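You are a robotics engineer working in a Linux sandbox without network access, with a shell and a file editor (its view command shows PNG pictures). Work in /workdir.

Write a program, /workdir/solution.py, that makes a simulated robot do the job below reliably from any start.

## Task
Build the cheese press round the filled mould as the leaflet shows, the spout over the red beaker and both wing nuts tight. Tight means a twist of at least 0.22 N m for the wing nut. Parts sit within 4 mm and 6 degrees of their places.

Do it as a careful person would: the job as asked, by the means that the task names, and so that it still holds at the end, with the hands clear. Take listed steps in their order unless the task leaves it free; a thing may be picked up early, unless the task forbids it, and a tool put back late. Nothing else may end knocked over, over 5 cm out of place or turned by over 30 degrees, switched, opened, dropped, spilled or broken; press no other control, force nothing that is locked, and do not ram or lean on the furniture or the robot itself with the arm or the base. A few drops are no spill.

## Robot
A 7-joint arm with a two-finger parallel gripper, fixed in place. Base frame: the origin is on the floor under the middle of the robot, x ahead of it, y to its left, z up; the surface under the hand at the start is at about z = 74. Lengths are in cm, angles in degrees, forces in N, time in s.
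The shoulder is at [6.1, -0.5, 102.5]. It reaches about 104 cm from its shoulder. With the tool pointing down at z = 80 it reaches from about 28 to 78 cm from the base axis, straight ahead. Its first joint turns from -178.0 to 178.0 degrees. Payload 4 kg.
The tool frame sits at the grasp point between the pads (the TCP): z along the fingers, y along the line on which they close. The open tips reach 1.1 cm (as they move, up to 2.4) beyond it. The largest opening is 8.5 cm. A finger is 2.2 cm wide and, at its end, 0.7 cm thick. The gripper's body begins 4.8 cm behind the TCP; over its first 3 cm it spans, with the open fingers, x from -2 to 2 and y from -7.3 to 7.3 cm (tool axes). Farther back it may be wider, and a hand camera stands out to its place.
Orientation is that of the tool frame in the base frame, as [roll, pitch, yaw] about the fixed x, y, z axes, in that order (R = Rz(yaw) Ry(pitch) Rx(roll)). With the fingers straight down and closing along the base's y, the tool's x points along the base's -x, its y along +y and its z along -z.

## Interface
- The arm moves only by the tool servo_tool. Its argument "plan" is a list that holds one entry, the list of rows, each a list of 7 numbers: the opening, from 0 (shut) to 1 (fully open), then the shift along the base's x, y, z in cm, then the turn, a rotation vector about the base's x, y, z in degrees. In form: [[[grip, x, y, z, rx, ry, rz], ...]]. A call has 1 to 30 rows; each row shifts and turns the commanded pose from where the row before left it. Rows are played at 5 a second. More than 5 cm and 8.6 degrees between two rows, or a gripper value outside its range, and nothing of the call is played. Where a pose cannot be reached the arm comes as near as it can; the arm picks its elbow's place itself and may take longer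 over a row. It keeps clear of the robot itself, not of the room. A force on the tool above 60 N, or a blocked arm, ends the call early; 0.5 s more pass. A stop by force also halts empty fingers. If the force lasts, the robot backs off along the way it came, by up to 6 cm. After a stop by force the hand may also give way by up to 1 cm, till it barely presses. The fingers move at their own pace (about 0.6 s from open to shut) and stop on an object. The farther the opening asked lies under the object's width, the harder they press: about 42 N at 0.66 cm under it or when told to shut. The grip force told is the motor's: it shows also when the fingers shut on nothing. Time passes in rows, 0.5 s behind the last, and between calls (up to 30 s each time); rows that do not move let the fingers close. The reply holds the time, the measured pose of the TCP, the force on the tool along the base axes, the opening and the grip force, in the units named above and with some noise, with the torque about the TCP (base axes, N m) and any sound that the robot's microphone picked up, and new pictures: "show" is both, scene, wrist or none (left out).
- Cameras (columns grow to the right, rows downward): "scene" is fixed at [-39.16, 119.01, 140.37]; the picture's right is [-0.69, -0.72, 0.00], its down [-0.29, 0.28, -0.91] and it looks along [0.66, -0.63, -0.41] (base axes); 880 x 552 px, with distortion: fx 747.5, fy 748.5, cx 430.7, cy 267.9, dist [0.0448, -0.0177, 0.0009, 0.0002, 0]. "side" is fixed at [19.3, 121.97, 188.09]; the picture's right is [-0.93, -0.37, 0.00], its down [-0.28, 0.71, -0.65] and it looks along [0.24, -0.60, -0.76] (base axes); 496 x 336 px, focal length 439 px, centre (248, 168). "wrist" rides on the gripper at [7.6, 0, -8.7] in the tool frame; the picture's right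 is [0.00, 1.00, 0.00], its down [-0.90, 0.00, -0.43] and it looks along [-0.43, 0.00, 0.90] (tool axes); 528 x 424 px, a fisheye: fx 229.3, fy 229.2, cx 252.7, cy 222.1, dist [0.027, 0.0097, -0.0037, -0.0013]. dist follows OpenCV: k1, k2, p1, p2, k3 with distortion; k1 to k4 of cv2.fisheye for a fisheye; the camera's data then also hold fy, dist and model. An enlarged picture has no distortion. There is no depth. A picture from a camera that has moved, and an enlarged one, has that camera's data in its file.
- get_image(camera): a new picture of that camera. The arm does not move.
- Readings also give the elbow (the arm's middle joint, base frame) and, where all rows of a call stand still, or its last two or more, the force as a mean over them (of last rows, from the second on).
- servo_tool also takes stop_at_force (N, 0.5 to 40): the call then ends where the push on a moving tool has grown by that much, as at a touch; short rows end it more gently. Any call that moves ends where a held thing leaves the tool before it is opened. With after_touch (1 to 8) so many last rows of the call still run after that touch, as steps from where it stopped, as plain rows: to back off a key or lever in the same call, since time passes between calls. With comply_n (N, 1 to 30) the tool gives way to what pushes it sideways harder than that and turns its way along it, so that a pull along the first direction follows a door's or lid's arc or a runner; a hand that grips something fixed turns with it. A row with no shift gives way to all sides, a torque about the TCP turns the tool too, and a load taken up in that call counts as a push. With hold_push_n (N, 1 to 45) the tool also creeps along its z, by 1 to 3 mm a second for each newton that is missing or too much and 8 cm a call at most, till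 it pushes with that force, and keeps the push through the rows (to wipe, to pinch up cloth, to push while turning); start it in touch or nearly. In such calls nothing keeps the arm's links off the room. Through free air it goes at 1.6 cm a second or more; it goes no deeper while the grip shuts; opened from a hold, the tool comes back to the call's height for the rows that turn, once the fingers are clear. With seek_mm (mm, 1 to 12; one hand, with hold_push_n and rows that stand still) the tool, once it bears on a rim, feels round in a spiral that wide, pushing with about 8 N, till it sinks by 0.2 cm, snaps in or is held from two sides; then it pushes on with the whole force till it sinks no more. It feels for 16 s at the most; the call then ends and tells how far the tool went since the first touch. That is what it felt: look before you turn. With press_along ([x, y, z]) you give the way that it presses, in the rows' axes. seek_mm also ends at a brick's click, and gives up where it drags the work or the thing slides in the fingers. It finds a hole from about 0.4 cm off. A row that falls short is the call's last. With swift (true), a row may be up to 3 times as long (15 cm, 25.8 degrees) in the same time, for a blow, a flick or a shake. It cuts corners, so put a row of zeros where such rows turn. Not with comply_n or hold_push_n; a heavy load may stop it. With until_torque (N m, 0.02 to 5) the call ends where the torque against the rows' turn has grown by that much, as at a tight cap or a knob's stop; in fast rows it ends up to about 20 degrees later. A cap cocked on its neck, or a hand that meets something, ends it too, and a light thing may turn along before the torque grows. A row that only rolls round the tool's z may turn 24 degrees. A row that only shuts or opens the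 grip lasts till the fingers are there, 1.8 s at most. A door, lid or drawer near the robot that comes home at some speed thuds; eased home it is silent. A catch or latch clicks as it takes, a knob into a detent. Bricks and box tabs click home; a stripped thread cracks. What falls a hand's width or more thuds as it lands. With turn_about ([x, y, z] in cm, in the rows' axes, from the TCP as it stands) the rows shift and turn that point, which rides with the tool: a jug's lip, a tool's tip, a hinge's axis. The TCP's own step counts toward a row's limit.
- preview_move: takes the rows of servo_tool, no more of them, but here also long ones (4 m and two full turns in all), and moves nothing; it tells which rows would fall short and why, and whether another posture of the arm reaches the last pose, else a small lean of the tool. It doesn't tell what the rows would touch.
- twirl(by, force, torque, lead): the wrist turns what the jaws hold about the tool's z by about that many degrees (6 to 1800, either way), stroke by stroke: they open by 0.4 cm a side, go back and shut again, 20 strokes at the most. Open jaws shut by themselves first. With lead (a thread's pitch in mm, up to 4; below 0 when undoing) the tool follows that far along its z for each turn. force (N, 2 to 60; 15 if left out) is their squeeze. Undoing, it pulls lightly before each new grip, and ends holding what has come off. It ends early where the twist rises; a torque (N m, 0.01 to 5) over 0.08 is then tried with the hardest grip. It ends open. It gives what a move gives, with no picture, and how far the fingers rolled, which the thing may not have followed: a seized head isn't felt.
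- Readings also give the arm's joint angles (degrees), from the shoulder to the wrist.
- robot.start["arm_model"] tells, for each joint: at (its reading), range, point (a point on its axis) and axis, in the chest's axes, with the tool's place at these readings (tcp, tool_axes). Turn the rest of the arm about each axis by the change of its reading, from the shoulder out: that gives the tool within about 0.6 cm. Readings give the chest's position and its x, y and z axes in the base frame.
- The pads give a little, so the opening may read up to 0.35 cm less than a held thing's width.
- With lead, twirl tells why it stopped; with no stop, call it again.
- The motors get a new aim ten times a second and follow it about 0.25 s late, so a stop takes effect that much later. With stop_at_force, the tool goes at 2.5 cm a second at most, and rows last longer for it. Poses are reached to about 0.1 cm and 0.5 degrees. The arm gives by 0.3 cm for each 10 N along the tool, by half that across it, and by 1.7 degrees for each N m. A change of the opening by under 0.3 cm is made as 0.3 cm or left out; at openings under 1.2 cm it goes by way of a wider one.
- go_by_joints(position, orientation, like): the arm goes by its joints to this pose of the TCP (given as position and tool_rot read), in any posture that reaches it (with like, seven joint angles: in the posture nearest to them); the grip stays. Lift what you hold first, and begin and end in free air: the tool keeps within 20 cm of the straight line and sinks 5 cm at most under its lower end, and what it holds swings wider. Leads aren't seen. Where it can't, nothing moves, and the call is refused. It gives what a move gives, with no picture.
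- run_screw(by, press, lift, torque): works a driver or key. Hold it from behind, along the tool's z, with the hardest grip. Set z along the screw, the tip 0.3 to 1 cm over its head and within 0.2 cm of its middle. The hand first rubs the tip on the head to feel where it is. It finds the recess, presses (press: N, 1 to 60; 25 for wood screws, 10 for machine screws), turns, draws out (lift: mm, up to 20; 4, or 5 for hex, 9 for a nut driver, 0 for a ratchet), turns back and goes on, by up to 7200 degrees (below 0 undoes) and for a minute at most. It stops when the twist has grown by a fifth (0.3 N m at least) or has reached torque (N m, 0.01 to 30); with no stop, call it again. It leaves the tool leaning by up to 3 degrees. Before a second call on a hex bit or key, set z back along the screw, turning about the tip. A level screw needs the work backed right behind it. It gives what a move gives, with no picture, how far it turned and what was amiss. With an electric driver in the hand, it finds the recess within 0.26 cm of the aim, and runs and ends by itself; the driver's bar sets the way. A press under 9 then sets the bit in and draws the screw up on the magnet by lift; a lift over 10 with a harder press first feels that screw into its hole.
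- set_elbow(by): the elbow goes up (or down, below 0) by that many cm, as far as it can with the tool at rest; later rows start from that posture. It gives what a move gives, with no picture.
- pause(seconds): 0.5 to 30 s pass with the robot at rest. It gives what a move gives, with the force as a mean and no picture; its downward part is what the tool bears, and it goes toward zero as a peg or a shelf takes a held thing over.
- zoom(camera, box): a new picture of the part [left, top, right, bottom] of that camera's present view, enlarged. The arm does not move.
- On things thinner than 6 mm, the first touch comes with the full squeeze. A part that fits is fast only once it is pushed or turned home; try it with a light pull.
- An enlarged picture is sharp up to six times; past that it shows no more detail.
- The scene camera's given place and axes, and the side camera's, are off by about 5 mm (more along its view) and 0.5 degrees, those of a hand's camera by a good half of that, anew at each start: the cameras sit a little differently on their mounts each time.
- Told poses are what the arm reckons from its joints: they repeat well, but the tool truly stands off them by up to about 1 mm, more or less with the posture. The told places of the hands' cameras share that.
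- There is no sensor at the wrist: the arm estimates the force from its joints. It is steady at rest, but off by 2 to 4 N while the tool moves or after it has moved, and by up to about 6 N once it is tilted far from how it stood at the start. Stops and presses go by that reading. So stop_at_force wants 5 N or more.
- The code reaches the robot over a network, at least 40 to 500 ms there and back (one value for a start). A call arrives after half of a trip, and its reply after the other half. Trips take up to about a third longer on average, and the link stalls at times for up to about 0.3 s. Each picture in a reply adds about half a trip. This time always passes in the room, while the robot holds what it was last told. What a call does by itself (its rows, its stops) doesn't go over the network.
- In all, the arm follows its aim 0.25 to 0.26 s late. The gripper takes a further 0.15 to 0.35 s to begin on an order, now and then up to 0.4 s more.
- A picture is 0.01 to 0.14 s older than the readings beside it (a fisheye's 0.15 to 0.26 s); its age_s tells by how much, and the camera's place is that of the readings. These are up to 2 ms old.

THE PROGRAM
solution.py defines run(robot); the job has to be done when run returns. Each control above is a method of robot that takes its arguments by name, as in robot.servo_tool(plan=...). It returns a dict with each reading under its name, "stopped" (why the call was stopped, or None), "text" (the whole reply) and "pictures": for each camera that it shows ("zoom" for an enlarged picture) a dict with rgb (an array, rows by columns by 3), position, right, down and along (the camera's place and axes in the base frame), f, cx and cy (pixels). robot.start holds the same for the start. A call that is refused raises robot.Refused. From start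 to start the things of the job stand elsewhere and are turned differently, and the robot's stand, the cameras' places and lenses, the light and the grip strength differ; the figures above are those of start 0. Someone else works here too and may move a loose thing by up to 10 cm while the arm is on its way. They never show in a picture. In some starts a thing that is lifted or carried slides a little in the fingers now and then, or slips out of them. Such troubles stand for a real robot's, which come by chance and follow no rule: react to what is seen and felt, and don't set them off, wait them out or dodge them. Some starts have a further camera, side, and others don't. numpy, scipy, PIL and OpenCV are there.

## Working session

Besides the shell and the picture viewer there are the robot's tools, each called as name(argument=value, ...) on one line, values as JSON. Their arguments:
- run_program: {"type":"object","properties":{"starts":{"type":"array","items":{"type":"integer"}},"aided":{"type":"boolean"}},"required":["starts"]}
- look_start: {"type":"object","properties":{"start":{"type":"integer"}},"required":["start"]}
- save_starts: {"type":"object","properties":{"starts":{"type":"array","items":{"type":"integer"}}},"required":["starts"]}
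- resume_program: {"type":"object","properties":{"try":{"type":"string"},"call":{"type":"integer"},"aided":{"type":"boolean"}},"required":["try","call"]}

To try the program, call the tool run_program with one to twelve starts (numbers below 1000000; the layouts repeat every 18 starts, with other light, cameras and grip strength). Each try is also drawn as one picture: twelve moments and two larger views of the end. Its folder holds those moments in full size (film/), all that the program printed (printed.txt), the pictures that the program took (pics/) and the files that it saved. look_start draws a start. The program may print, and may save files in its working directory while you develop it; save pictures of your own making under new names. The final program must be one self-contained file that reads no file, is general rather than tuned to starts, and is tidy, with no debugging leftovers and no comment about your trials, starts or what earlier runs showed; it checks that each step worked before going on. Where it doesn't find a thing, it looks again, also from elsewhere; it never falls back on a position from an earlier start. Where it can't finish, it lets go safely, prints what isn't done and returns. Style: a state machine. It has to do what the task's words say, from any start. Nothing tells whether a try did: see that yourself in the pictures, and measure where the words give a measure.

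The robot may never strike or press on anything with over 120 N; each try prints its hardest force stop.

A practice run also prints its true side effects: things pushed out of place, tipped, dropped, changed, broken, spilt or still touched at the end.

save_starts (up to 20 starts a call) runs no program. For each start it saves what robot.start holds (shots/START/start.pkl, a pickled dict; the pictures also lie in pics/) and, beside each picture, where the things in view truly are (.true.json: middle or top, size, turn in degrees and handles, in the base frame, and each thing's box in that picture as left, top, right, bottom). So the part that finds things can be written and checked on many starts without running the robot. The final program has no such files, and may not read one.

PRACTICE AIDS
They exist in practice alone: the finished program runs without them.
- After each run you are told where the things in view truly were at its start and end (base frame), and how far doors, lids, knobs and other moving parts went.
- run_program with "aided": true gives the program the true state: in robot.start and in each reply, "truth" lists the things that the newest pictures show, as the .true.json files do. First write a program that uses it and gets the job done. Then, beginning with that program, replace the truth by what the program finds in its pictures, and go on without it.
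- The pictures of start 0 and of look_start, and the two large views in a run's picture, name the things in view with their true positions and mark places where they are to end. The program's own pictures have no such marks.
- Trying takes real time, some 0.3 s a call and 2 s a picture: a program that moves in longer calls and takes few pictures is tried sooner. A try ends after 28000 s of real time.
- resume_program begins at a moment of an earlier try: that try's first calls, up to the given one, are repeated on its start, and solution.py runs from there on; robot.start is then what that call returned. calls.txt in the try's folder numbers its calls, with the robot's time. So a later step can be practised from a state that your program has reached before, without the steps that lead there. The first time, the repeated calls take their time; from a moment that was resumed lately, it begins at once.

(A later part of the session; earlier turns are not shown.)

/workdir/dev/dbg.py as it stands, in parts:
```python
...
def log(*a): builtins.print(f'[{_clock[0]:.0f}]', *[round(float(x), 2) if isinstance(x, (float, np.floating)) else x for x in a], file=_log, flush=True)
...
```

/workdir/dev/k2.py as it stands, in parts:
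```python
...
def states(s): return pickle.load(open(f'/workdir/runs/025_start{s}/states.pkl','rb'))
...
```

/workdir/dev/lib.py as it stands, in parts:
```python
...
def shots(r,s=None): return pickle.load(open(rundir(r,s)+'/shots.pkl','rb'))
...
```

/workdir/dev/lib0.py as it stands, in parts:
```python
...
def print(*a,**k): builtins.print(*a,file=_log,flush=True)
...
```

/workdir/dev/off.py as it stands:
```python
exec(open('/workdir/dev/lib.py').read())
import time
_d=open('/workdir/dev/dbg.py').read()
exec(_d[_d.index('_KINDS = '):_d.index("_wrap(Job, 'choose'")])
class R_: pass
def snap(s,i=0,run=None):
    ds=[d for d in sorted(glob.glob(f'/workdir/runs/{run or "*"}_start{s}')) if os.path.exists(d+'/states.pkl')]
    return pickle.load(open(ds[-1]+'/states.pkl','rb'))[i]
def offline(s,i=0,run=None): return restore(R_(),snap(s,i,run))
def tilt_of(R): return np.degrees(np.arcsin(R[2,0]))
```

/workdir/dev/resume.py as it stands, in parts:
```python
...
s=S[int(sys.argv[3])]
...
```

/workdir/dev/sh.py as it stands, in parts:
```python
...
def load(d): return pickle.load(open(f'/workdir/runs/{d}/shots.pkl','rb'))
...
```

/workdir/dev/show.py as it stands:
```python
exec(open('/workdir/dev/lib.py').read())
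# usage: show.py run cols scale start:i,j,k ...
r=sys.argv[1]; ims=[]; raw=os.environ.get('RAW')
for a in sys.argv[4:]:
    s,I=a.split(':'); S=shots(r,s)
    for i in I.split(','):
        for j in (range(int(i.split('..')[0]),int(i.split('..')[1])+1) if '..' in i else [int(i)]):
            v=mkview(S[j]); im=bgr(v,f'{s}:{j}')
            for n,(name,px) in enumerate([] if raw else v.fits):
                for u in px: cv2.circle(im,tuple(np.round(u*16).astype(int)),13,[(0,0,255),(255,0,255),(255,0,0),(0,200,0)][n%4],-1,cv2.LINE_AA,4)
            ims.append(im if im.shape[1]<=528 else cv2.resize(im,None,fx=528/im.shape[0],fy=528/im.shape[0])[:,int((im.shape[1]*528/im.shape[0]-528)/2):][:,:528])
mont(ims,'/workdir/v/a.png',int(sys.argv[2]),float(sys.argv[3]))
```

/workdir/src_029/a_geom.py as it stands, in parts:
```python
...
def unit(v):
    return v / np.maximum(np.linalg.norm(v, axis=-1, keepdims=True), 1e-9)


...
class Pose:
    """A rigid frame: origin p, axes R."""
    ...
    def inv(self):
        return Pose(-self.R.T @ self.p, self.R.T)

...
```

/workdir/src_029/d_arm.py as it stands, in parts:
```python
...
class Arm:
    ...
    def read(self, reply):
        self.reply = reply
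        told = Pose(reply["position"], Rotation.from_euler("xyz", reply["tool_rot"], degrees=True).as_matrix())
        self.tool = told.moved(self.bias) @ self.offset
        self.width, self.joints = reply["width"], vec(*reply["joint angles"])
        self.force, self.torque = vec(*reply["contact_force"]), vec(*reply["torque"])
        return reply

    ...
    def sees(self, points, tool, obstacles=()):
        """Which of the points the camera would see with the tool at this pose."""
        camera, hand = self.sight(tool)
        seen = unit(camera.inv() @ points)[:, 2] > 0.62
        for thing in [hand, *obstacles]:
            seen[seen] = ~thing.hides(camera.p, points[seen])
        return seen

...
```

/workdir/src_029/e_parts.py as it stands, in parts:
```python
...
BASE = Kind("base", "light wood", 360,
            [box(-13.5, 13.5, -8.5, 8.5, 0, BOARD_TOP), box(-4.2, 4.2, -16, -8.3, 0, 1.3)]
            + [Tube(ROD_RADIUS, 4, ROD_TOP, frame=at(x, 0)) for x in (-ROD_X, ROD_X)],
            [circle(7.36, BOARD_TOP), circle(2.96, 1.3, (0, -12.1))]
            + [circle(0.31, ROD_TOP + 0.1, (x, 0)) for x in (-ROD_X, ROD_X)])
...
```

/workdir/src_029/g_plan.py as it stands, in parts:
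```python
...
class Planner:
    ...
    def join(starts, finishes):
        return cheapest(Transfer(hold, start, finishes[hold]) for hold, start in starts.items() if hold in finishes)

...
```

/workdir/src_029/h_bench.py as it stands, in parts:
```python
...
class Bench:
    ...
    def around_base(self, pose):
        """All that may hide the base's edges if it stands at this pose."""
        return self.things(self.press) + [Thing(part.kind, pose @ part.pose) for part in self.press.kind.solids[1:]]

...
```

View /workdir/runs/029_start88/film.png

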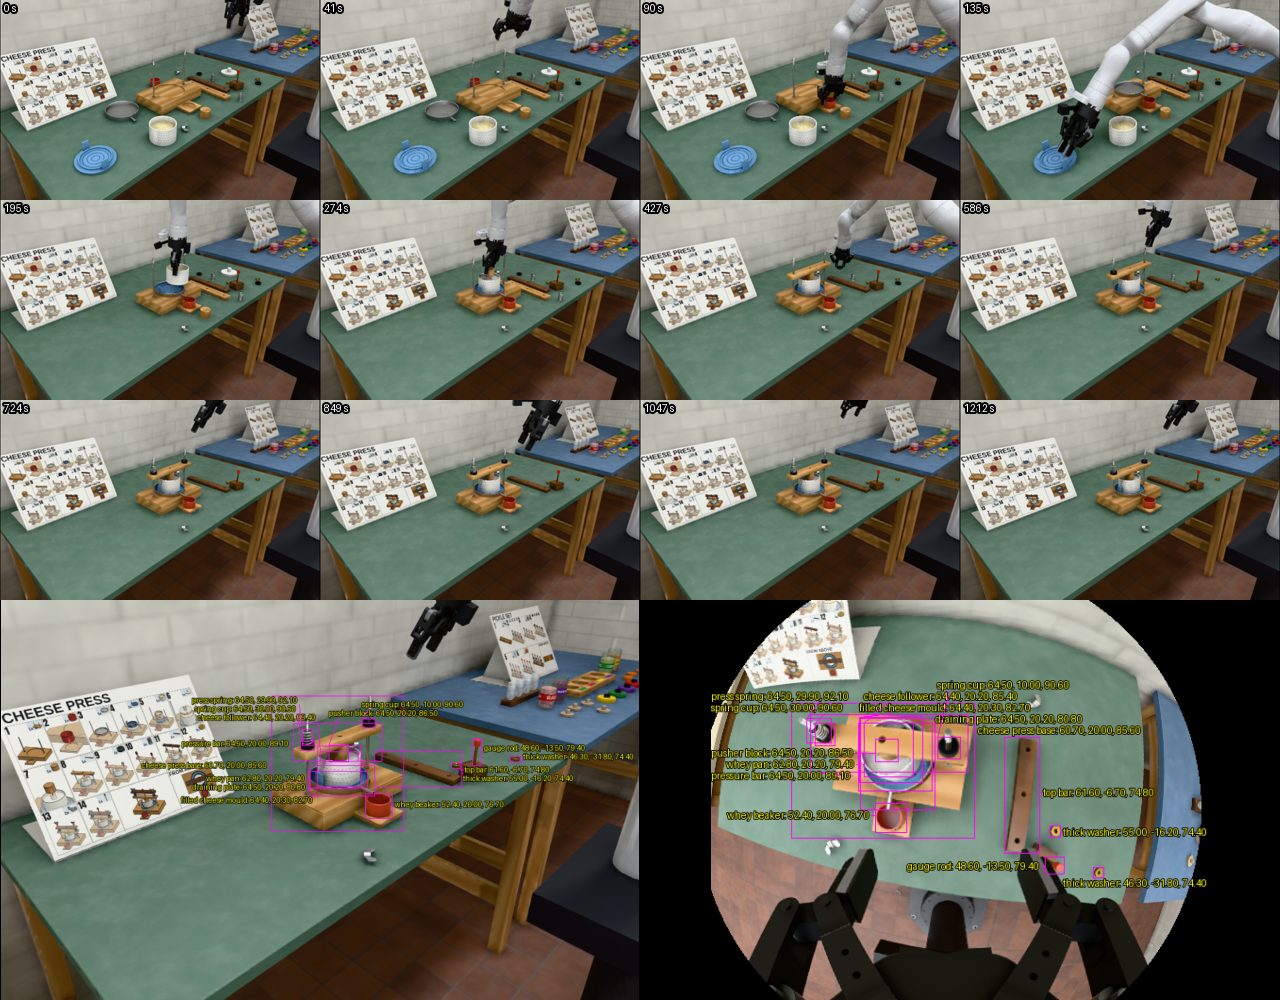

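```bash
cd /workdir && w(){ grep -a -v -E "  q |found|key " runs/029_start$1/log.txt | awk -F'[][]' -v a=$2 -v b=$3 '$2>=a && $2<=b' | cut -c1-135; echo; }; w 84 385 405; grep -a "found wing" runs/029_start84/log.txt; w 84 860 985; w 89 220 237
```

```text
[387]   fit examine part #93 sup 0.94 [61.59 29.11 88.12] yaw 93.62 lean 0.2
[387] == spring cup cost 1.0 tilt 26 az 45->34 lean 0>0 w3.0
[396]   fit approach spring cup #94 sup 0.90 [ 56.19 -18.45  74.  ] yaw 44.17 lean 0.0
[403]   feel short 0.0 off mm [0.06 0.31 0.04] F [1.4 0.6 0.2]
[404] SETBACK the fingers missed the spring cup
[404] RECOVER the fingers missed the spring cup

[11]   found wing nut [39.16 16.53 74.86] yaw 154 lean 90 #13
[11]   found wing nut [36.07 37.62 74.86] yaw 133 lean 90 #14
[430]   found wing nut [39.15 16.48 74.78] yaw 154 lean 90 #111
[430]   found wing nut [35.95 37.54 74.78] yaw 133 lean 90 #112
[866]   found wing nut [52.92 13.54 74.78] yaw 153 lean 90 #172
[909]   found wing nut [52.61 13.59 74.78] yaw 153 lean 90 #181
[953]   found wing nut [53.19 13.32 74.78] yaw 151 lean 90 #190
[864]   fit fit_base base #168 sup 0.93 [61.53 29.05 73.91] yaw -85.93 lean 0.0
[866]   fit add gauge rod #171 sup 0.91 [56.65 -4.51 74.42] yaw 73.50 lean 0.0
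[866] == wing nut cost 48.6 tilt -8 az 243->60 lean 90>90 w4.5
[884]   fit approach wing nut #176 sup 0.54 [52.97 13.6  74.78] yaw 155.64 lean 90.0
[884]   fit approach wing nut #176 sup 0.75 [53.02 13.62 74.78] yaw 155.10 lean 90.0
[884]   fit approach wing nut #176 sup 0.47 [52.96 13.6  74.78] yaw 154.82 lean 90.0
[891]   feel short 0.0 off mm [0.38 0.3  0.13] F [2.2 0.7 0.8]
[892]   grip 3.5 3.37 5.6
[892] SETBACK the fingers missed the wing nut
[892] RECOVER the fingers missed the wing nut
[906]   fit fit_base base #177 sup 0.94 [61.55 29.04 73.92] yaw -85.94 lean 0.0
[909]   fit add gauge rod #180 sup 0.97 [56.6  -4.45 74.42] yaw 75.77 lean 0.0
[909] == wing nut cost 49.4 tilt -16 az 243->60 lean 90>90 w4.5
[926]   fit approach wing nut #185 sup 0.56 [52.66 13.64 74.78] yaw 153.37 lean 90.0
[926]   fit approach wing nut #185 sup 0.80 [52.71 13.66 74.78] yaw 154.83 lean 90.0
[926]   fit approach wing nut #185 sup 0.53 [52.65 13.64 74.78] yaw 153.77 lean 90.0
[933]   feel short 0.0 off mm [-0.34 -0.63 -0.67] F [2.  1.2 0.1]
[935]   grip 3.5 3.43 7.8
[935] SETBACK the fingers missed the wing nut
[935] RECOVER the fingers missed the wing nut
[950]   fit fit_base base #186 sup 0.94 [61.58 29.06 73.92] yaw -85.98 lean 0.0
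[953]   fit add gauge rod #189 sup 0.99 [56.61 -4.46 74.42] yaw 75.06 lean 0.0
[953] == wing nut cost 48.0 tilt -32 az 241->240 lean 90>90 w4.5
[971]   fit approach wing nut #194 sup 0.51 [53.2  13.45 74.78] yaw 150.78 lean 90.0
[971]   fit approach wing nut #194 sup 0.50 [53.2  13.45 74.78] yaw 150.17 lean 90.0
[971]   fit approach wing nut #194 sup 0.64 [53.17 13.49 74.78] yaw 148.03 lean 90.0
[978]   feel short 0.0 off mm [ 0.08  0.35 -0.14] F [ 1.6  0.9 -0.7]
[980]   grip 3.5 4.4 34.1
[982]   fit measure_held wing nut #195 sup 0.33 [53.32 13.52 78.78] yaw 147.90 lean 88.7
[982]   fit measure_held wing nut #195 sup 0.59 [53.24 13.28 78.82] yaw 148.25 lean 92.7
[982]     held d [ 0.11 -0.1   0.05] [-0.16  3.   -0.57]

[228]   fit approach follower #63 sup 1.00 [ 54.5  -32.64  74.  ] yaw -29.22 lean 0.0
[234]   feel short 0.0 off mm [-0.11  0.39 -0.76] F [2.1 1.2 1.2]
[236] SETBACK the fingers missed the follower
[236] RECOVER the fingers missed the follower
```

```bash
cd /workdir && w(){ grep -a -v -E "  q |found|key |held d" runs/029_start$1/log.txt | awk -F'[][]' -v a=$2 -v b=$3 '$2>=a && $2<=b' | cut -c1-135; echo; }; w 89 418 450; w 85 538 570; w 86 150 185
```

```text
[418]   fit measure_held spring cup #111 sup 0.99 [63.17 28.11 98.3 ] yaw 30.49 lean 0.3
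[418]   fit measure_held spring cup #111 sup 0.98 [63.16 28.11 98.29] yaw 30.49 lean 0.2
[418]   fit fit_base base #112 sup 0.88 [65.67 19.47 73.94] yaw -89.35 lean 0.0
[418]   fit measure_mouth mouth #113 sup 1.00 [-0.    0.02  0.  ] yaw 0.00 lean 0.0
[428]   feel short 0.58 off mm [0.64 0.37 5.74] F [ 2.3  0.6 -1.1]
[430] SETBACK the spring cup does not go into its place
[430] RECOVER the spring cup does not go into its place
[434]   fit measure_held spring cup #114 sup 0.97 [63.25 28.16 98.24] yaw 30.76 lean 0.1
[434]   fit measure_held spring cup #114 sup 0.97 [63.25 28.16 98.24] yaw 30.76 lean 0.2
[434]   fit fit_base base #115 sup 0.85 [65.69 19.46 73.96] yaw -89.37 lean 0.0
[434]   fit measure_mouth mouth #116 sup 0.98 [-0.01  0.02  0.  ] yaw 0.00 lean 0.0
[440]   feel short 0.0 off mm [-0.1   0.09  0.7 ] F [ 2.3 -0.5 -1.7]
[446]   feel short 0.0 off mm [ 0.    0.19 -0.5 ] F [ 2.5  1.3 -1.3]
[449]   fit examine part #117 sup 0.94 [65.59 29.42 89.96] yaw 30.73 lean 0.1
[449] == spring cup cost 1.4 tilt 26 az 45->1 lean 0>0 w3.0

[539]   fit measure_held washer #122 sup 0.97 [62.89 23.76 98.39] yaw 28.25 lean 0.2
[539]   fit measure_held washer #122 sup 0.73 [62.76 23.7  98.03] yaw 28.25 lean 0.2
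[539]   fit fit_base base #123 sup 0.83 [64.31 14.67 73.97] yaw -91.73 lean 0.0
[539]   fit measure_mouth mouth #124 sup 0.66 [0.07 0.05 0.  ] yaw 0.00 lean 0.0
[549]   feel short 0.57 off mm [-0.48  0.23  5.7 ] F [-0.3  1.5  0.1]
[550] SETBACK the washer does not go into its place
[550] RECOVER the washer does not go into its place
[555]   fit measure_held washer #125 sup 0.97 [62.89 23.76 98.4 ] yaw 28.25 lean 0.5
[555]   fit measure_held washer #125 sup 0.74 [62.78 23.71 98.1 ] yaw 28.25 lean 0.2
[555]   fit fit_base base #126 sup 0.83 [64.29 14.67 73.97] yaw -91.73 lean 0.0
[555]   fit measure_mouth mouth #127 sup 0.61 [0.07 0.06 0.  ] yaw 0.00 lean 0.0
[563]   feel short 0.0 off mm [-0.42  0.13 -0.39] F [0.4 0.6 0.4]
[564]   feel short 0.0 off mm [-0.52  0.03  0.31] F [-0.7  1.6  2.3]
[567]   fit examine part #128 sup 0.82 [64.64 24.7  95.42] yaw 28.20 lean 0.0
[567] == washer cost 1.4 tilt 18 az 249->-2 lean 0>0 w2.4

[159]   feel short 0.0 off mm [ 0.14 -0.35  2.44] F [ 1.5 -1.   3.6]
[161]   feel short 1.39 off mm [ 0.14 -0.35 13.94] F [ 0.5 -2.4  1.2]
[162] SETBACK the draining plate does not go into its place
[162] RECOVER the draining plate does not go into its place
[165]   fit fit_base base #58 sup 0.94 [60.32 24.97 73.95] yaw -86.16 lean 0.0
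[165]   fit measure_mouth mouth #59 sup 0.83 [-0.1  0.   0. ] yaw 0.00 lean 0.0
[173]   feel short 0.0 off mm [-0.08 -0.33 -0.8 ] F [ 1.2 -1.  -0.4]
[175]   feel short 0.0 off mm [-0.08 -0.13 -0.2 ] F [1.6 0.5 0.2]
[178]   fit examine part #60 sup 0.69 [60.22 25.01 78.65] yaw 93.77 lean 0.2
[178] == mould cost 0.0 tilt 2 az 59->34 lean 0>0 w0.3
[179]      loose route 1
```

```bash
cd /workdir && cat > dev/k16.py <<'E'
import re,glob
for d in sorted(glob.glob('runs/02[5789]_start*')):
    L=open(d+'/log.txt',errors='ignore').read().split('\n'); out=[]
    for i,l in enumerate(L):
        m=re.search(r'== wing nut cost \S+ tilt (\S+) az (\S+)->\S+ lean (\d+)>(\d+)',l)
        if m and int(m[3])>45:
            sups=[];g='-';F=''
            for x in L[i+1:i+14]:
                if '==' in x: break
                a=re.search(r'fit approach wing nut #\d+ sup (\S+) \[\s*\S+\s+\S+\s+(\S+?)\s*\]',x)
                if a: sups.append(float(a[1])); z=a[2]
                a=re.search(r'grip 3.5 (\S+) (\S+)',x)
                if a and g=='-': g=a[1]+'/'+a[2]
                if 'missed' in x: g+=' MISS'; break
            out.append(f"t{m[1]} l{m[3]} r{(0,-14,14)[sups.index(max(sups))] if len(sups)==3 else '?'} {g}")
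    if out: print(d[5:],' | '.join(out))
E
python3 dev/k16.py; grep -a -E "found (spring cup|follower)" runs/029_start84/log.txt runs/029_start89/log.txt | cut -c1-110
```

```text
028_start0 t-30 l90 r0 4.48/37.9
028_start3 t-30 l90 r0 4.49/31.0 | t-30 l90 r14 - MISS | t-30 l90 r14 - MISS | t50 l90 r14 4.4/34.7
028_start5 t-30 l90 r0 4.48/25.8 | t26 l90 r0 3.31/6.9 MISS | t18 l90 r-14 4.39/29.0 | t50 l90 r0 4.39/24.7
028_start8 t10 l90 r14 4.48/20.7 | t50 l90 r14 4.4/23.7
029_start72 t-30 l90 r0 4.48/33.4 | t2 l90 r0 4.48/32.0 | t50 l90 r14 4.41/39.4
029_start76 t-6 l90 r0 4.47/23.5 | t50 l90 r14 4.41/21.6 | t10 l90 r0 4.47/22.0 | t50 l90 r14 4.41/21.8 | t50 l90 r-14 4.41/26.4
029_start78 t50 l90 r14 4.48/24.2 | t-30 l90 r0 4.48/23.4
029_start80 t-30 l90 r0 4.48/20.2 | t2 l90 r0 - | t-30 l90 r-14 4.41/23.1
029_start81 t-30 l90 r0 4.49/27.6 | t-30 l90 r0 4.49/29.2
029_start82 t-30 l90 r0 4.49/32.5 | t-30 l90 r0 4.49/33.7
029_start84 t-30 l90 r0 4.49/28.6 | t-6 l90 r0 4.49/28.6 | t-8 l90 r-14 3.37/5.6 MISS | t-16 l90 r-14 3.43/7.8 MISS | t-32 l90 r14 4.4/34.1 | t50 l90 r14 4.4/34.2
029_start85 t-30 l90 r0 4.49/27.3 | t-30 l90 r0 4.49/27.8
029_start86 t-30 l90 r0 4.48/19.3 | t-6 l90 r0 4.48/19.0 | t50 l90 r0 4.4/16.6
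029_start87 t-30 l90 r0 4.48/22.4 | t-30 l90 r0 4.48/23.4
029_start89 t-30 l90 r0 4.49/30.1 | t-30 l90 r0 4.49/28.1
runs/029_start84/log.txt:[11]   found follower [ 69.27 -12.84  74.  ] yaw 0 lean 0 #5
runs/029_start84/log.txt:[11]   found spring cup [ 56.04 -18.6   74.  ] yaw -0 lean 0 #8
runs/029_start84/log.txt:[30]   found spring cup [ 45.06 -12.76  73.86] yaw -0 lean 0 #20
runs/029_start84/log.txt:[420]   found spring cup [ 54.61 -13.7   73.92] yaw -0 lean 0 #97
runs/029_start84/log.txt:[420]   found spring cup [ 45.08 -12.83  73.92] yaw 1 lean 0 #98
runs/029_start89/log.txt:[30]   found follower [ 54.48 -32.65  74.  ] yaw 1 lean 0 #21
runs/029_start89/log.txt:[30]   found spring cup [ 42.07 -26.97  74.  ] yaw 0 lean 0 #22
runs/029_start89/log.txt:[30]   found spring cup [ 47.3  -18.44  74.  ] yaw 0 lean 0 #23
runs/029_start89/log.txt:[252]   found follower [ 51.43 -37.26  73.94] yaw -1 lean 0 #66
runs/029_start89/log.txt:[252]   found spring cup [ 42.14 -27.    73.94] yaw -0 lean 0 #67
runs/029_start89/log.txt:[252]   found spring cup [ 47.35 -18.46  73.94] yaw 1 lean 0 #69
```

```bash
cd /workdir && python3 dev/show.py 29 3 1.0 84:176,185,194,195,172,181 && awk '$2>=880 && $2<=896' runs/029_start84/calls.txt; ls dev | tr '\n' ' '; cat dev/e12.py | head -40
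```

```text
524 881.2 s servo_tool
525 883.6 s servo_tool
526 883.8 s zoom
527 885.5 s servo_tool
528 886.9 s servo_tool
529 888.3 s servo_tool
530 890.7 s servo_tool
531 892.3 s servo_tool
532 893.5 s pause
533 895.8 s servo_tool
ba.py c1.py c2.py c2_any.txt c2_own.txt cap.py col.pkl dbg.py e1.py e10.py e11.py e12.py e13.py e2.py e2x.py e3.py e4.py e5.py e6.py e7.py e8.py e9.py fing.py fing2.py fing3.py k1.py k10.py k11.py k12.py k13.py k14.py k15.py k16.py k2.py k3.py k4.py k5.py k6.pkl k6.py k7.py k8.py k9.py lib.py lib0.py m1.py m2.py m3.py meas.py mont.py none.py off.py res.py resume.py sh.py show.py sol_022.py t1.py t2.py t3.py t4.py t5.py t6.py t7.py t8.py def run(robot):
    try:
        j = Job(robot); st = j.start
        while st != j.choose: st = st()
        a, b = j.arm, j.bench
        part = [t for t in b.loose if t.kind is WASHER][0]
        spot = next(b.spots(part, STANDING)).p
        log('spot', spot, b.level)
        a.grip(2.4)
        for tilt in (0, 18, 34, 50, -30):
            h = hold_at((0, 0), 0, tilt, 0.0, 0.8, 2.4, 1.8)
            T = upright(spot, a.bearing(spot)) @ h.tool
            j.travel(T.moved(2 * UP)); a.settle(T.moved(0.4 * UP))
            rows = []
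            for dz in np.arange(0.3, -0.75, -0.1):
                a.play(np.array([a.aim.p, T.p + dz * UP]), np.array([T.R, T.R]), rest=3)
                rows.append(f'{dz:.1f}:{a.tool.p[2]-T.p[2]:.2f}/{a.force[2]:.1f}')
                if len(rows) == 1: f0 = a.force[2]
                if a.force[2] - f0 > 9: break
            log('PROBE', tilt, a.width, *rows)
            a.go(T.moved(4 * UP))
        for tilt, dz in ((18, .2), (18, .1), (18, 0), (18, -.1), (34, .1), (34, 0), (34, -.15), (2, .2)):
            h = hold_at((0, 0), 0, tilt, 0.12, 0.8, 2.4, 1.8); h.tool = h.tool.moved(dz * UP)
            a.grip(h.opening)
            part.pose = upright(part.pose.p, a.bearing(part.pose.p))
            j.travel((part.pose @ h.tool).moved(4 * UP))
            old = part.pose.p
            part.pose, sup = b.measure(part, b.close_up(part.points), within=2.5)
            part.pose = upright(part.pose.p, a.bearing(part.pose.p))
            g = part.pose @ h.tool
            a.settle(g.moved(4 * UP)); a.feel(g, 9, .5, enough=.2); a.grip(1.4)
            log('WASHER', tilt, dz, 'moved before', part.pose.p - old, 'w', a.width, a.reply['finger_force'], 'F', a.force)
            b.close_up(part.points); scene(a, part.pose.p, 4)
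            a.grip(h.opening); a.go(g.moved(4 * UP))
    except Exception: log(traceback.format_exc()[-900:])
    dump()
```

View /workdir/v/a.png

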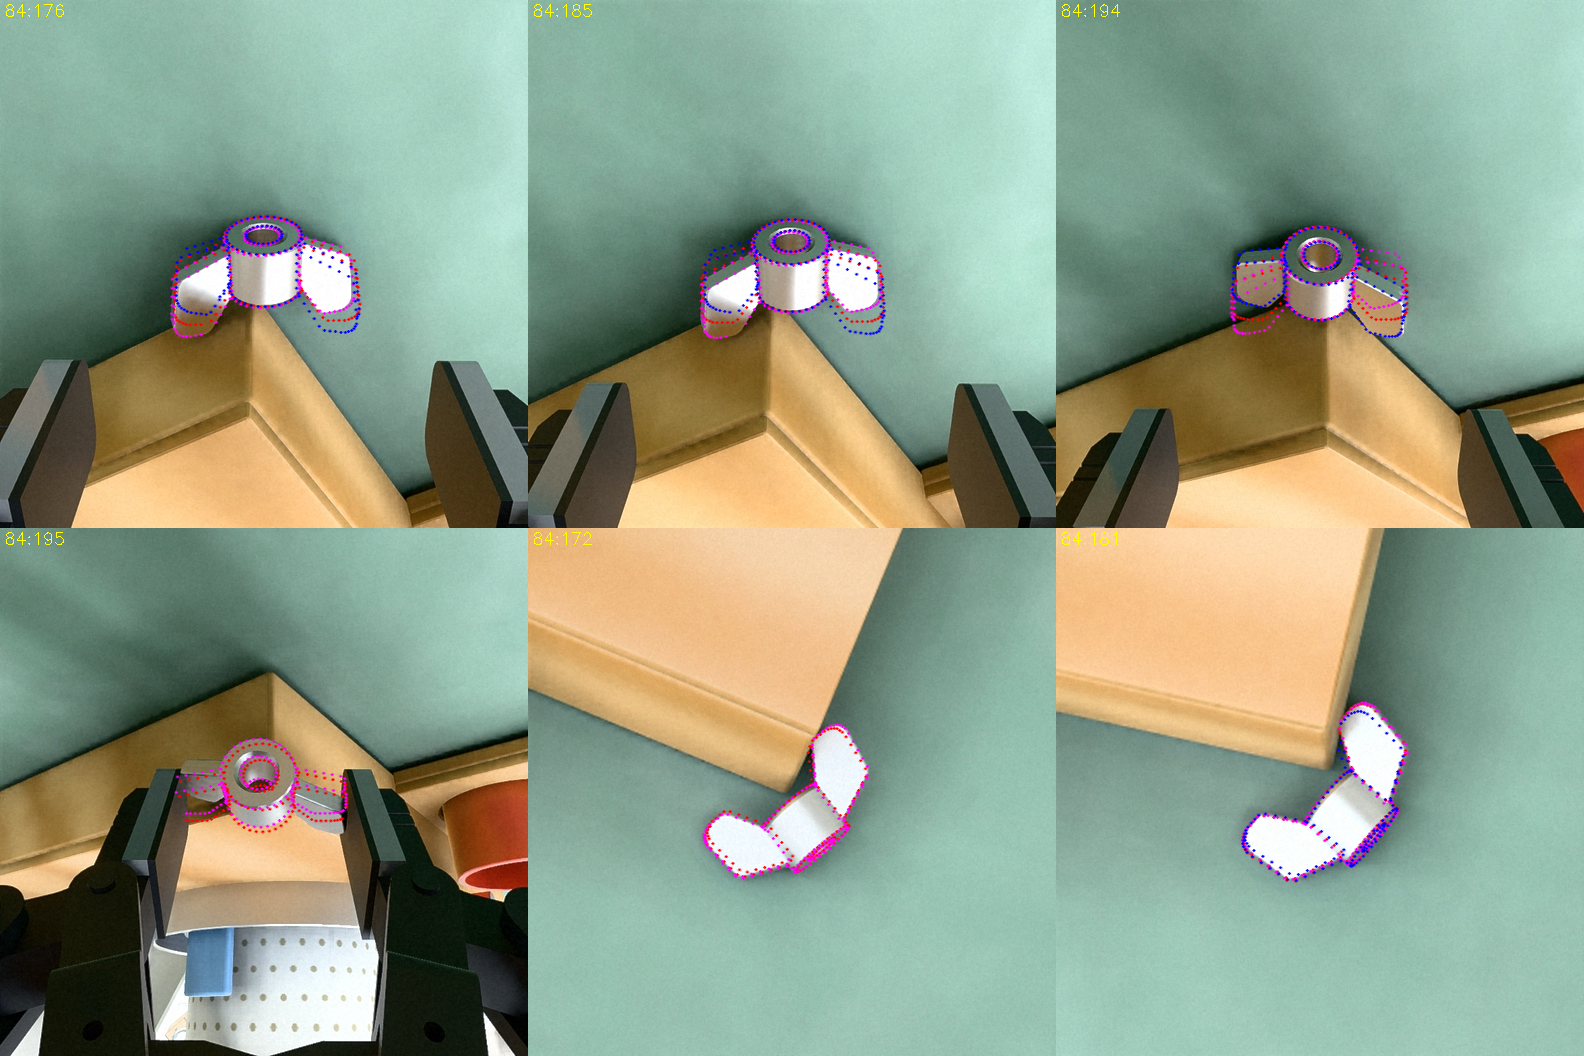

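```bash
cd /workdir && python3 dev/show.py 29 4 0.8 76:281,282,285,286 && cat > dev/k17.py <<'E'
exec(open('/workdir/dev/off.py').read())
S=shots(29,76); j=offline(76,-1,'029'); c=S[286]; T=Pose(*c['tool']); print(T.p,'\n',T.R.round(2)); cam=T@j.arm.mount; print(cam.p,cam.R[:,2])
b=j.bench; P=b.press.pose@BASE.points; j.arm.width=1.6
print(len(P),(unit(cam.inv()@P)[:,2]>.62).sum(),j.arm.sees(P,T).sum(),j.arm.sees(P,T,b.around_base(b.press.pose)).sum())
E
python3 dev/k17.py
```

```text
[ 62.63  24.63 106.28] 
 [[-0.34  0.46  0.82]
 [ 0.17  0.89 -0.42]
 [-0.93 -0.   -0.38]]
[ 53.1   29.45 102.42] [ 0.89 -0.46  0.05]
512 59 59 0
```

View /workdir/v/a.png

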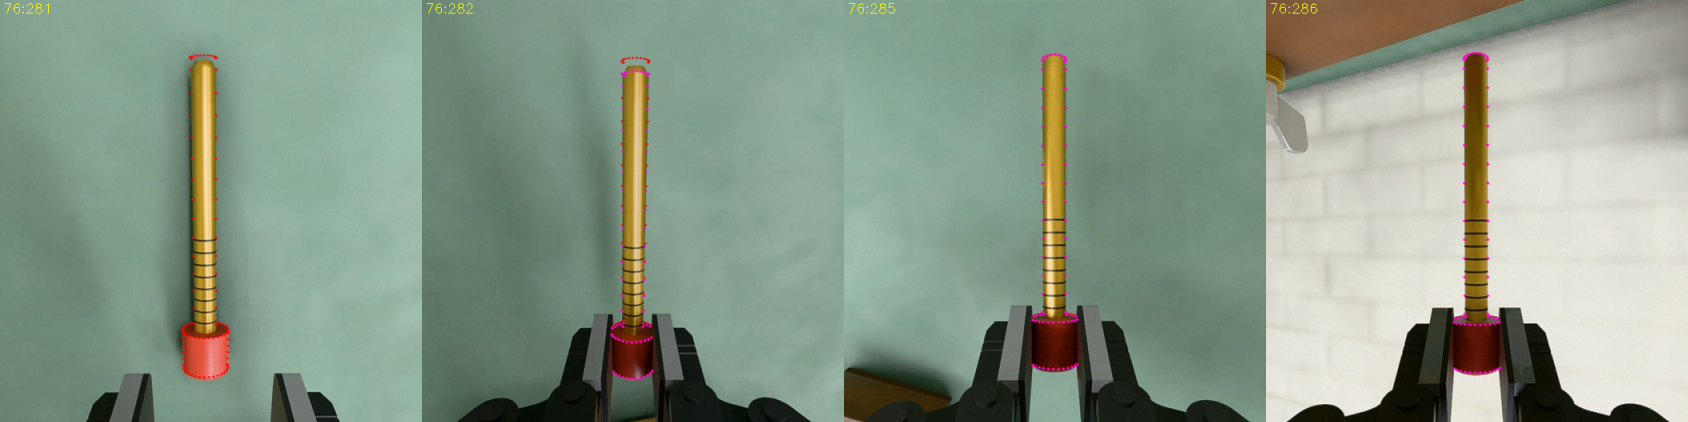

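```bash
cd /workdir && cat dev/resume.py dev/res.py; awk '$2>=1610 && $2<=1640' runs/029_start76/calls.txt; python3 - <<'E'
import pickle
S=pickle.load(open('/workdir/runs/029_start76/states.pkl','rb'))
print([(i,s['tag'],s['t']) for i,s in enumerate(S)][-5:])
E
```

```text
# usage: resume.py RUN START [INDEX] ; writes dev/res.py (defines SNAP and a _run that goes on with choose)
import pickle,sys,glob,zlib,base64
d=glob.glob(f'/workdir/runs/{int(sys.argv[1]):03d}_start{sys.argv[2]}*')[0]; S=pickle.load(open(d+'/states.pkl','rb'))
if len(sys.argv)<4:
    print([(i,s['tag'],round(s['t'])) for i,s in enumerate(S)]); sys.exit()
s=S[int(sys.argv[3])]
calls=[l.split() for l in open(d+'/calls.txt') if l.split() and l.split()[0].isdigit()]
n=[int(c[0]) for c in calls if float(c[1])<=s['t']+.06 and c[3]!='zoom'][-1]
print(d,s['tag'],s['t'],'call',n,calls[n-1:n+1])
open('/workdir/dev/res.py','w').write(f'''import zlib, base64
SNAP = pickle.loads(zlib.decompress(base64.b64decode({base64.b64encode(zlib.compress(pickle.dumps(s)))!r})))
def _run(robot):
    j = restore(robot, SNAP); j.start = j.choose; j.run()
''')
import zlib, base64
SNAP = pickle.loads(zlib.decompress(base64.b64decode(b'eJztWnlYFEcWh+FGIl7xM2pwBOR2HBgOkYFpxWyZiHig8WLEBhoYHKbHORRMjCSAYjK5tJN4a9aY6KKJRg1o1JloRN2sLkZiPJEYY0SN4HoElYStrqpuZkZdN9+35xfrD6frvV/X+9V7r1695rPU/R2fAS5ozOXCLG4mOp+z+OTT5nxGamBzOYuriQPUoi1L4Vhm8TCaaIOJ45FeRhOr1zO5XLrFI0fL5szggAsZFm89a9SYNKyOU3NhgBo+5zvwcY8XADX46JWKgJpxgJoqqxl7paIfY/E2saw2y8CaMDKvFC0grgRsRMJYnshhdSY6x5SVxxpyGAQXUfc9MBZPE2uYaX40zmO2JtdUALfY3z8z7NbeNy1+eRpdPmMgZoBqx1K8db9CVqMzSWldvpYxYrZJeWgASk5o2wb8hR+HAZVxkai8BckEP/JAoxWXQdOMNpudjZeSC7AehCFFn0ESxtI5p4AxmqQOLlWVE5eKO6Imr0b8GYsvxtPFmCaCtxCUakj8+St9Uwd2OIBXWwWpiHNQ3+8+AcfAAOo1OSazAdqay0FnGjRGnB5OKUBtQ4RhCpxEuweUOuNb32T9B9ANBk1+AY6/qrczESuVPerr6xvaGIt7LjubbP7qhTdendlQCFQRAvx0aWzR/uOJcDFay+ryMYwIO7ZnJS8yFtc8GHHtBhxZSU4xnLHvoojBWQmczdin4IdFksfPtB9inXsuvz20+PJ132f8fOQkUJWdfe92ZOElYNWNnpV1YtNGYJ2QtiTL8zYHyRSxuYyWs3jlaYwFTAkDHUTnM1lGmFV/5r0x5zuLmyE/m0s3Gy0+tKEoC+N590lociKSaASEGbKA/x0Bc2zvmzDS+2COXRrLHyf7HPMhzqV3IgzvXJiwjJAHNqaRZAt5QPG1ZZH0pcgD83AsJeZbtvRRWJuaIlLy8BAsZKnnz5bAkurlnG+2cOSDjzGFp4TcaKjBDnDIViqUSFX30IHIBFRsJJyPvYrV8gPYj1T374hnhw/CJwcn6mTiwphnAviFAJUaiH2JS9mLZM3Bgs+HLUHmGKdKJ6hj9Wthns+Em3SnizXiifwHZwqdyLOsS8Hp1zbCXC986c7pwKNOB7YuSrnqqnULsNq+GH+oooUF1mubqlZPWJ6M1d8vOXD+FQq6oCn55Lzszz4GqqqX3mp/L9iE1U0+M3ZYXuJxGyLkE2Jo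oNrJ/7zYl7y9j+5Opa+Db0dK/J7dOQ1YybFEapVCeEl86KgGnkatJhfXnYV4MPBKydGTe6CE+Fb0Ti/emWG3GYsPugfsa5ZVrFmkBIgGMQ1RKpYKe7UwsXsQWZrN8Fgwem2J8z3mbmKKTdykGlcXF3SjDZFGRyfGy2J9hVo2RDo1LkEmT4iSRsfI4uPgj1whk6t9hUsM6qMTEmVQL5fFREnhY6La1+HegoiBclkiD0CoOLVvEUPrpPcpo/l/Y2P5tfl7DKrkMjlcEwIUMbwuWqH2RXfXEGm8LEHha39tDeH1vvYXFnpfESVVQL5wkZg4WXyUND6BF0XHyqCxwTGy2ChpXBzPGN1L8I2YwTxJaDEWcopWJMgSY9R4VaOU1mrZ2VJaCmu/Tkpns2aT1FTASHlPhBqlc6RsHlpAjsxFx8p5NzleZHhLaJ9y3pOQQKLa7vKC+qnRvEpO/lFHoTcg1lkgSNVqTmxGxJ7F6SZKq+RzLhxQ4WkkCSfbcGLc14zMwne46tBSkrcZd8jV/YBmxHqVJLXqImkLVI0k4yx2MXbGCsXqDKor4Y6Ni4oj9cRaTx5UtrXCtSk0Lr2voOr2GxoX1TF0uSlgtSOV35YobHHMMaKKEjDjBdXIG0ji2Lgot2KY9ZxQbelkVPIYS/g/nSp4qZkCGZpcQ//S1ue+iuvY2/z21sfM3+9mHUmWfqObVY0lTwJVbaqnT65nNbD1Tw+snvDWK4xAZOLzU5cdb/gEBv+wbMjFbSuB9fQFySLrnGu4njW3N88/7LIZWONWnbv0ErsYqPQDdxZVVc/F9Uw3yuX1U6Hx/Eud6sJ/yYY3w+GAwuvJQQwzn7N4snl5RgZTsXKjagOnaLOBtbJ9596ft/0AVOvmDpr99Mg3RSrN7fcyD/ZvBqrpdUMPxtyuB9aUJ/wCNo1ZiW1Nr5Nva/nTcIRbfKPX60DVbdTqs8OV9zDTFH/W2Kc/TMpunc3da4t9eFx7LeWxGVFxz9bQJM22U+9KT3DQZ2tW2yJkh2CJ/iRI+oLLQRhZL1bP6GC+8vmLz4LFjdYUkSO6qHiqd+5ceESnM72XhpfACO+Iq3nhZw9xA7Xd776XWToFWq6I/2NymR9QjS+57Xm8fDPxZYVs0OZ9/sBa2/1op6XecH8ztEmpbEsZ3p8m5XrInZ7LgEr9fmDVDOkmYG1u/9uKqlVT0AY8tMwsvmvrqTMX6UtkWTmsgZEVmbUmDW0w0CXQ2cYcWksbuMUQizDwN9dUomd4iSRvMLewcgE3jgsb6WZxVXLp6enPtcOB/hnpYuKyU73j6saPe3bOOIqbD3Gw+4HtM/mkGFP7jXmvDfbJ4W3zbn3rAgA1bo5RdunWQGHr1ua7kX89IoGVYO3olSP8Q7xBytaV9YcSPsTBsUIpOCmdiHFf6jaDlDNpH13vVtETqVOqzyV3K7+WDqW9QlJqT0hxPkvUK/DW9fDrDjGBYaSNj/x6+refsfkcn9zZDD2DMTiSsYWhupMAzwFKH5GMNXh17piAPp4oK+9Mqc8CSV/vGPDy7tcOYQdhqZrgQtxAUlWfdL+hEX5I/fmiZV/H3mw+Al/aNfd2lL5dIONKyLjpad1D3EJ1RZTkTm7xBbu4s/6SwB19QNL309waFFtjkSlRSnBeIGnbSnZtU6dZSC1gRamAcyNMOucaaA1/hqR6LW1yipWyUSDVDR2vOtE9eJEuQDmlfIVt++RqkHQjus/aJVQxsqr8tEAxxL9hgYDzA0n7PjmQf/X2CewehB0aBz4nUoGUOyHFl0Rt7sMc9CS6StaIDqp761rfIAmM4bVLRxJXBTcBpVt8pO/SzC04VFh6WsCFgKRj1mHTI5pwL55Uv3e9aQcdAF+KZKKPTH9a4OJJuHjnsfzNQzJnd5f76ASheI0QXXNl+/BG6kAIvLglvY6sL/8MKLv3q3im3zTSF2PpKgHXHSRd+CShaP+IPjicXa9PG9kp7RxI+mVbhKz+D+cFOv5CGuvN8CvQ8DDfDEC+OSiSuda0bpf3GZgdda9+oD32ri9QBoVaJWFhe8kXAC995yDBnb4Kw1h//e11n1dgMkFBt5Yb3VeBpJtzvMYaf5gpkJESMn6o5sDvdmk2jSklC/7pSJ0o1MeccEwdV3+gPD+u8G9pW64CpSJo46qo/O04dS4skrlGhu4SUucUDMyZvvvHBMRhSgQLdvHS0XezBEoUoeRr1Bv4bM4x488FWzCvlawHyeECITn6Le/w0eXX32hRwLuwrqzBI/bUz0CZGtb5W0naR8RHvPTkLYKL2QTjWXXl5q23F2NCqaEZ7/y0pQwoe8z13wymGQVC8zChgsuoIiMWHhTYPbjUnoVrR8G59sPy/XlfdYcs1tcESzsfAMqM8M5zjoeXEBa81O8Lgju0Hgby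g+9nmUK/xCwyglf3/OGpUUAZfHHfphUxTwos2oW0wW6xc4lvJUgeQQlk+AeJdweZK6bqGxvqIZm5T62YEPgUUOaE3+3a+nYkIcNLA7oR3IftMIRfNPv33azGZHJCM2vOpw4AytjCiScrS7wIGdc24pI7HS6J8AO7C+T2LLx72AXmtVOHQybwgblce8/9NaAsi+j/46JFDUJgLtfevWkmuD5e0GPboworQk9hFmUhWzrvUrQC5fj57mPDYMJhFl43iUu84BebmLcPOEoK/m9MmyY55m3qcJCcOkN9ab77x0C5OCImf6bbc8hccmr2tG+0X10guPjh0GWfTZS2fW7FbBZHdIPYKOgcLCVs/C8JAZpNi+caB2j9YJBcKQQozghrjPqMnWvWx+wvU/Gu6Vkx/bNqoFwbkfqpsccawTVQOoshuOfdgdK47VTQi3twG7hrbci5XgslNUBpKl9QNrA1m5DpdxSTKewCv13FGLmOyQS7lzgQqbQ7PD++pfbXpkEiywatGT71NlBujUjXeFQ3ESJQmnran+C6tsAQblfeVWcuxES2DriRtHneUKAs370msrCqLyGieh8TgR8JWpbFHYTFD/85uYDV5hI/UenLhxXP7NYF2BQDvh0x86s3+D5n2I5L2l86etQbW7L7cnDdjU+0VUZX9wEpx9/MHjhuzHxMj5eWdX0P43r/tBCknB07f/Tuey8i9Z76K4bl89xXgD0Nr2w76T+IQ91A+92PikkiSx7GYtl/kAVsg4s0RiM+3RZ3ndkkfrZQGeDqkoGjvgZUhLVh090nvgTUJNfKU3EZW8X4HbscneUy8isYIE26T62RAnuu98+fdyBThXtgXrq/nsI4+fVeIOVi1cH+4WvLMbWW3kWZXQILwZ6ml2ecDEiJxtSalqGsxl34G63vfrmuDbaiGdbe6xePgAy8jiqTIyd1OGfv0C01KW5AZc3qfTw41Oz0RypBKuJK7dXCxK7t4xnAwTPgv4Nna4zYIQ/8+76RgU0P6jQqK6EjtQydp0VfQIIHpwrlIM3OKjWZepB0go1Inyt9kDTQHjvlgdKpwrrBRMrQFjdYp7hhSzu5PB7/L8O/nQwyn0embXjqJqgb8byfMC/F83ZHuJcTXOW4uqswbXUybnM0/quT8Zbfu3FxtVLH1dqcVmt0XK3dabVWp63YHLfyq9NWHht/bPz3a9zF0fh/o2qI8FYnuM0R/qsT1xYnrqWOXB9V2/+XjZc6Gm9zMt7oZNzF0Xirk/FSR+NtTsYbnYy7OBpvdTJe6mhcWG2e42puTup+Dm4UjZPFBOM2QY2NtwhTV3smj8fj8YjB8f+vRMdwI7tYPJhik4Hm0s2yvwNh/6U7')))
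def _run(robot):
    j = restore(robot, SNAP); j.start = j.choose; j.run()
897 1610.6 s servo_tool
898 1611.8 s pause
899 1613.2 s servo_tool
900 1615.5 s servo_tool
901 1617.3 s servo_tool
902 1619.9 s servo_tool
903 1620.1 s zoom
904 1623.7 s servo_tool
905 1623.9 s zoom
906 1624.4 s zoom
907 1624.9 s zoom
908 1625.3 s zoom
909 1625.9 s zoom
910 1626.5 s zoom
911 1626.9 s zoom
912 1633.7 s servo_tool
913 1636.6 s servo_tool
914 1638.8 s servo_tool
915 1639.0 s zoom
[(27, 'gauge rod', 1533.5), (28, 'gauge rod', 1551.8), (29, 'gauge rod', 1588.2), (30, 'gauge rod', 1623.7), (31, 'gauge rod', 1665.2)]
```

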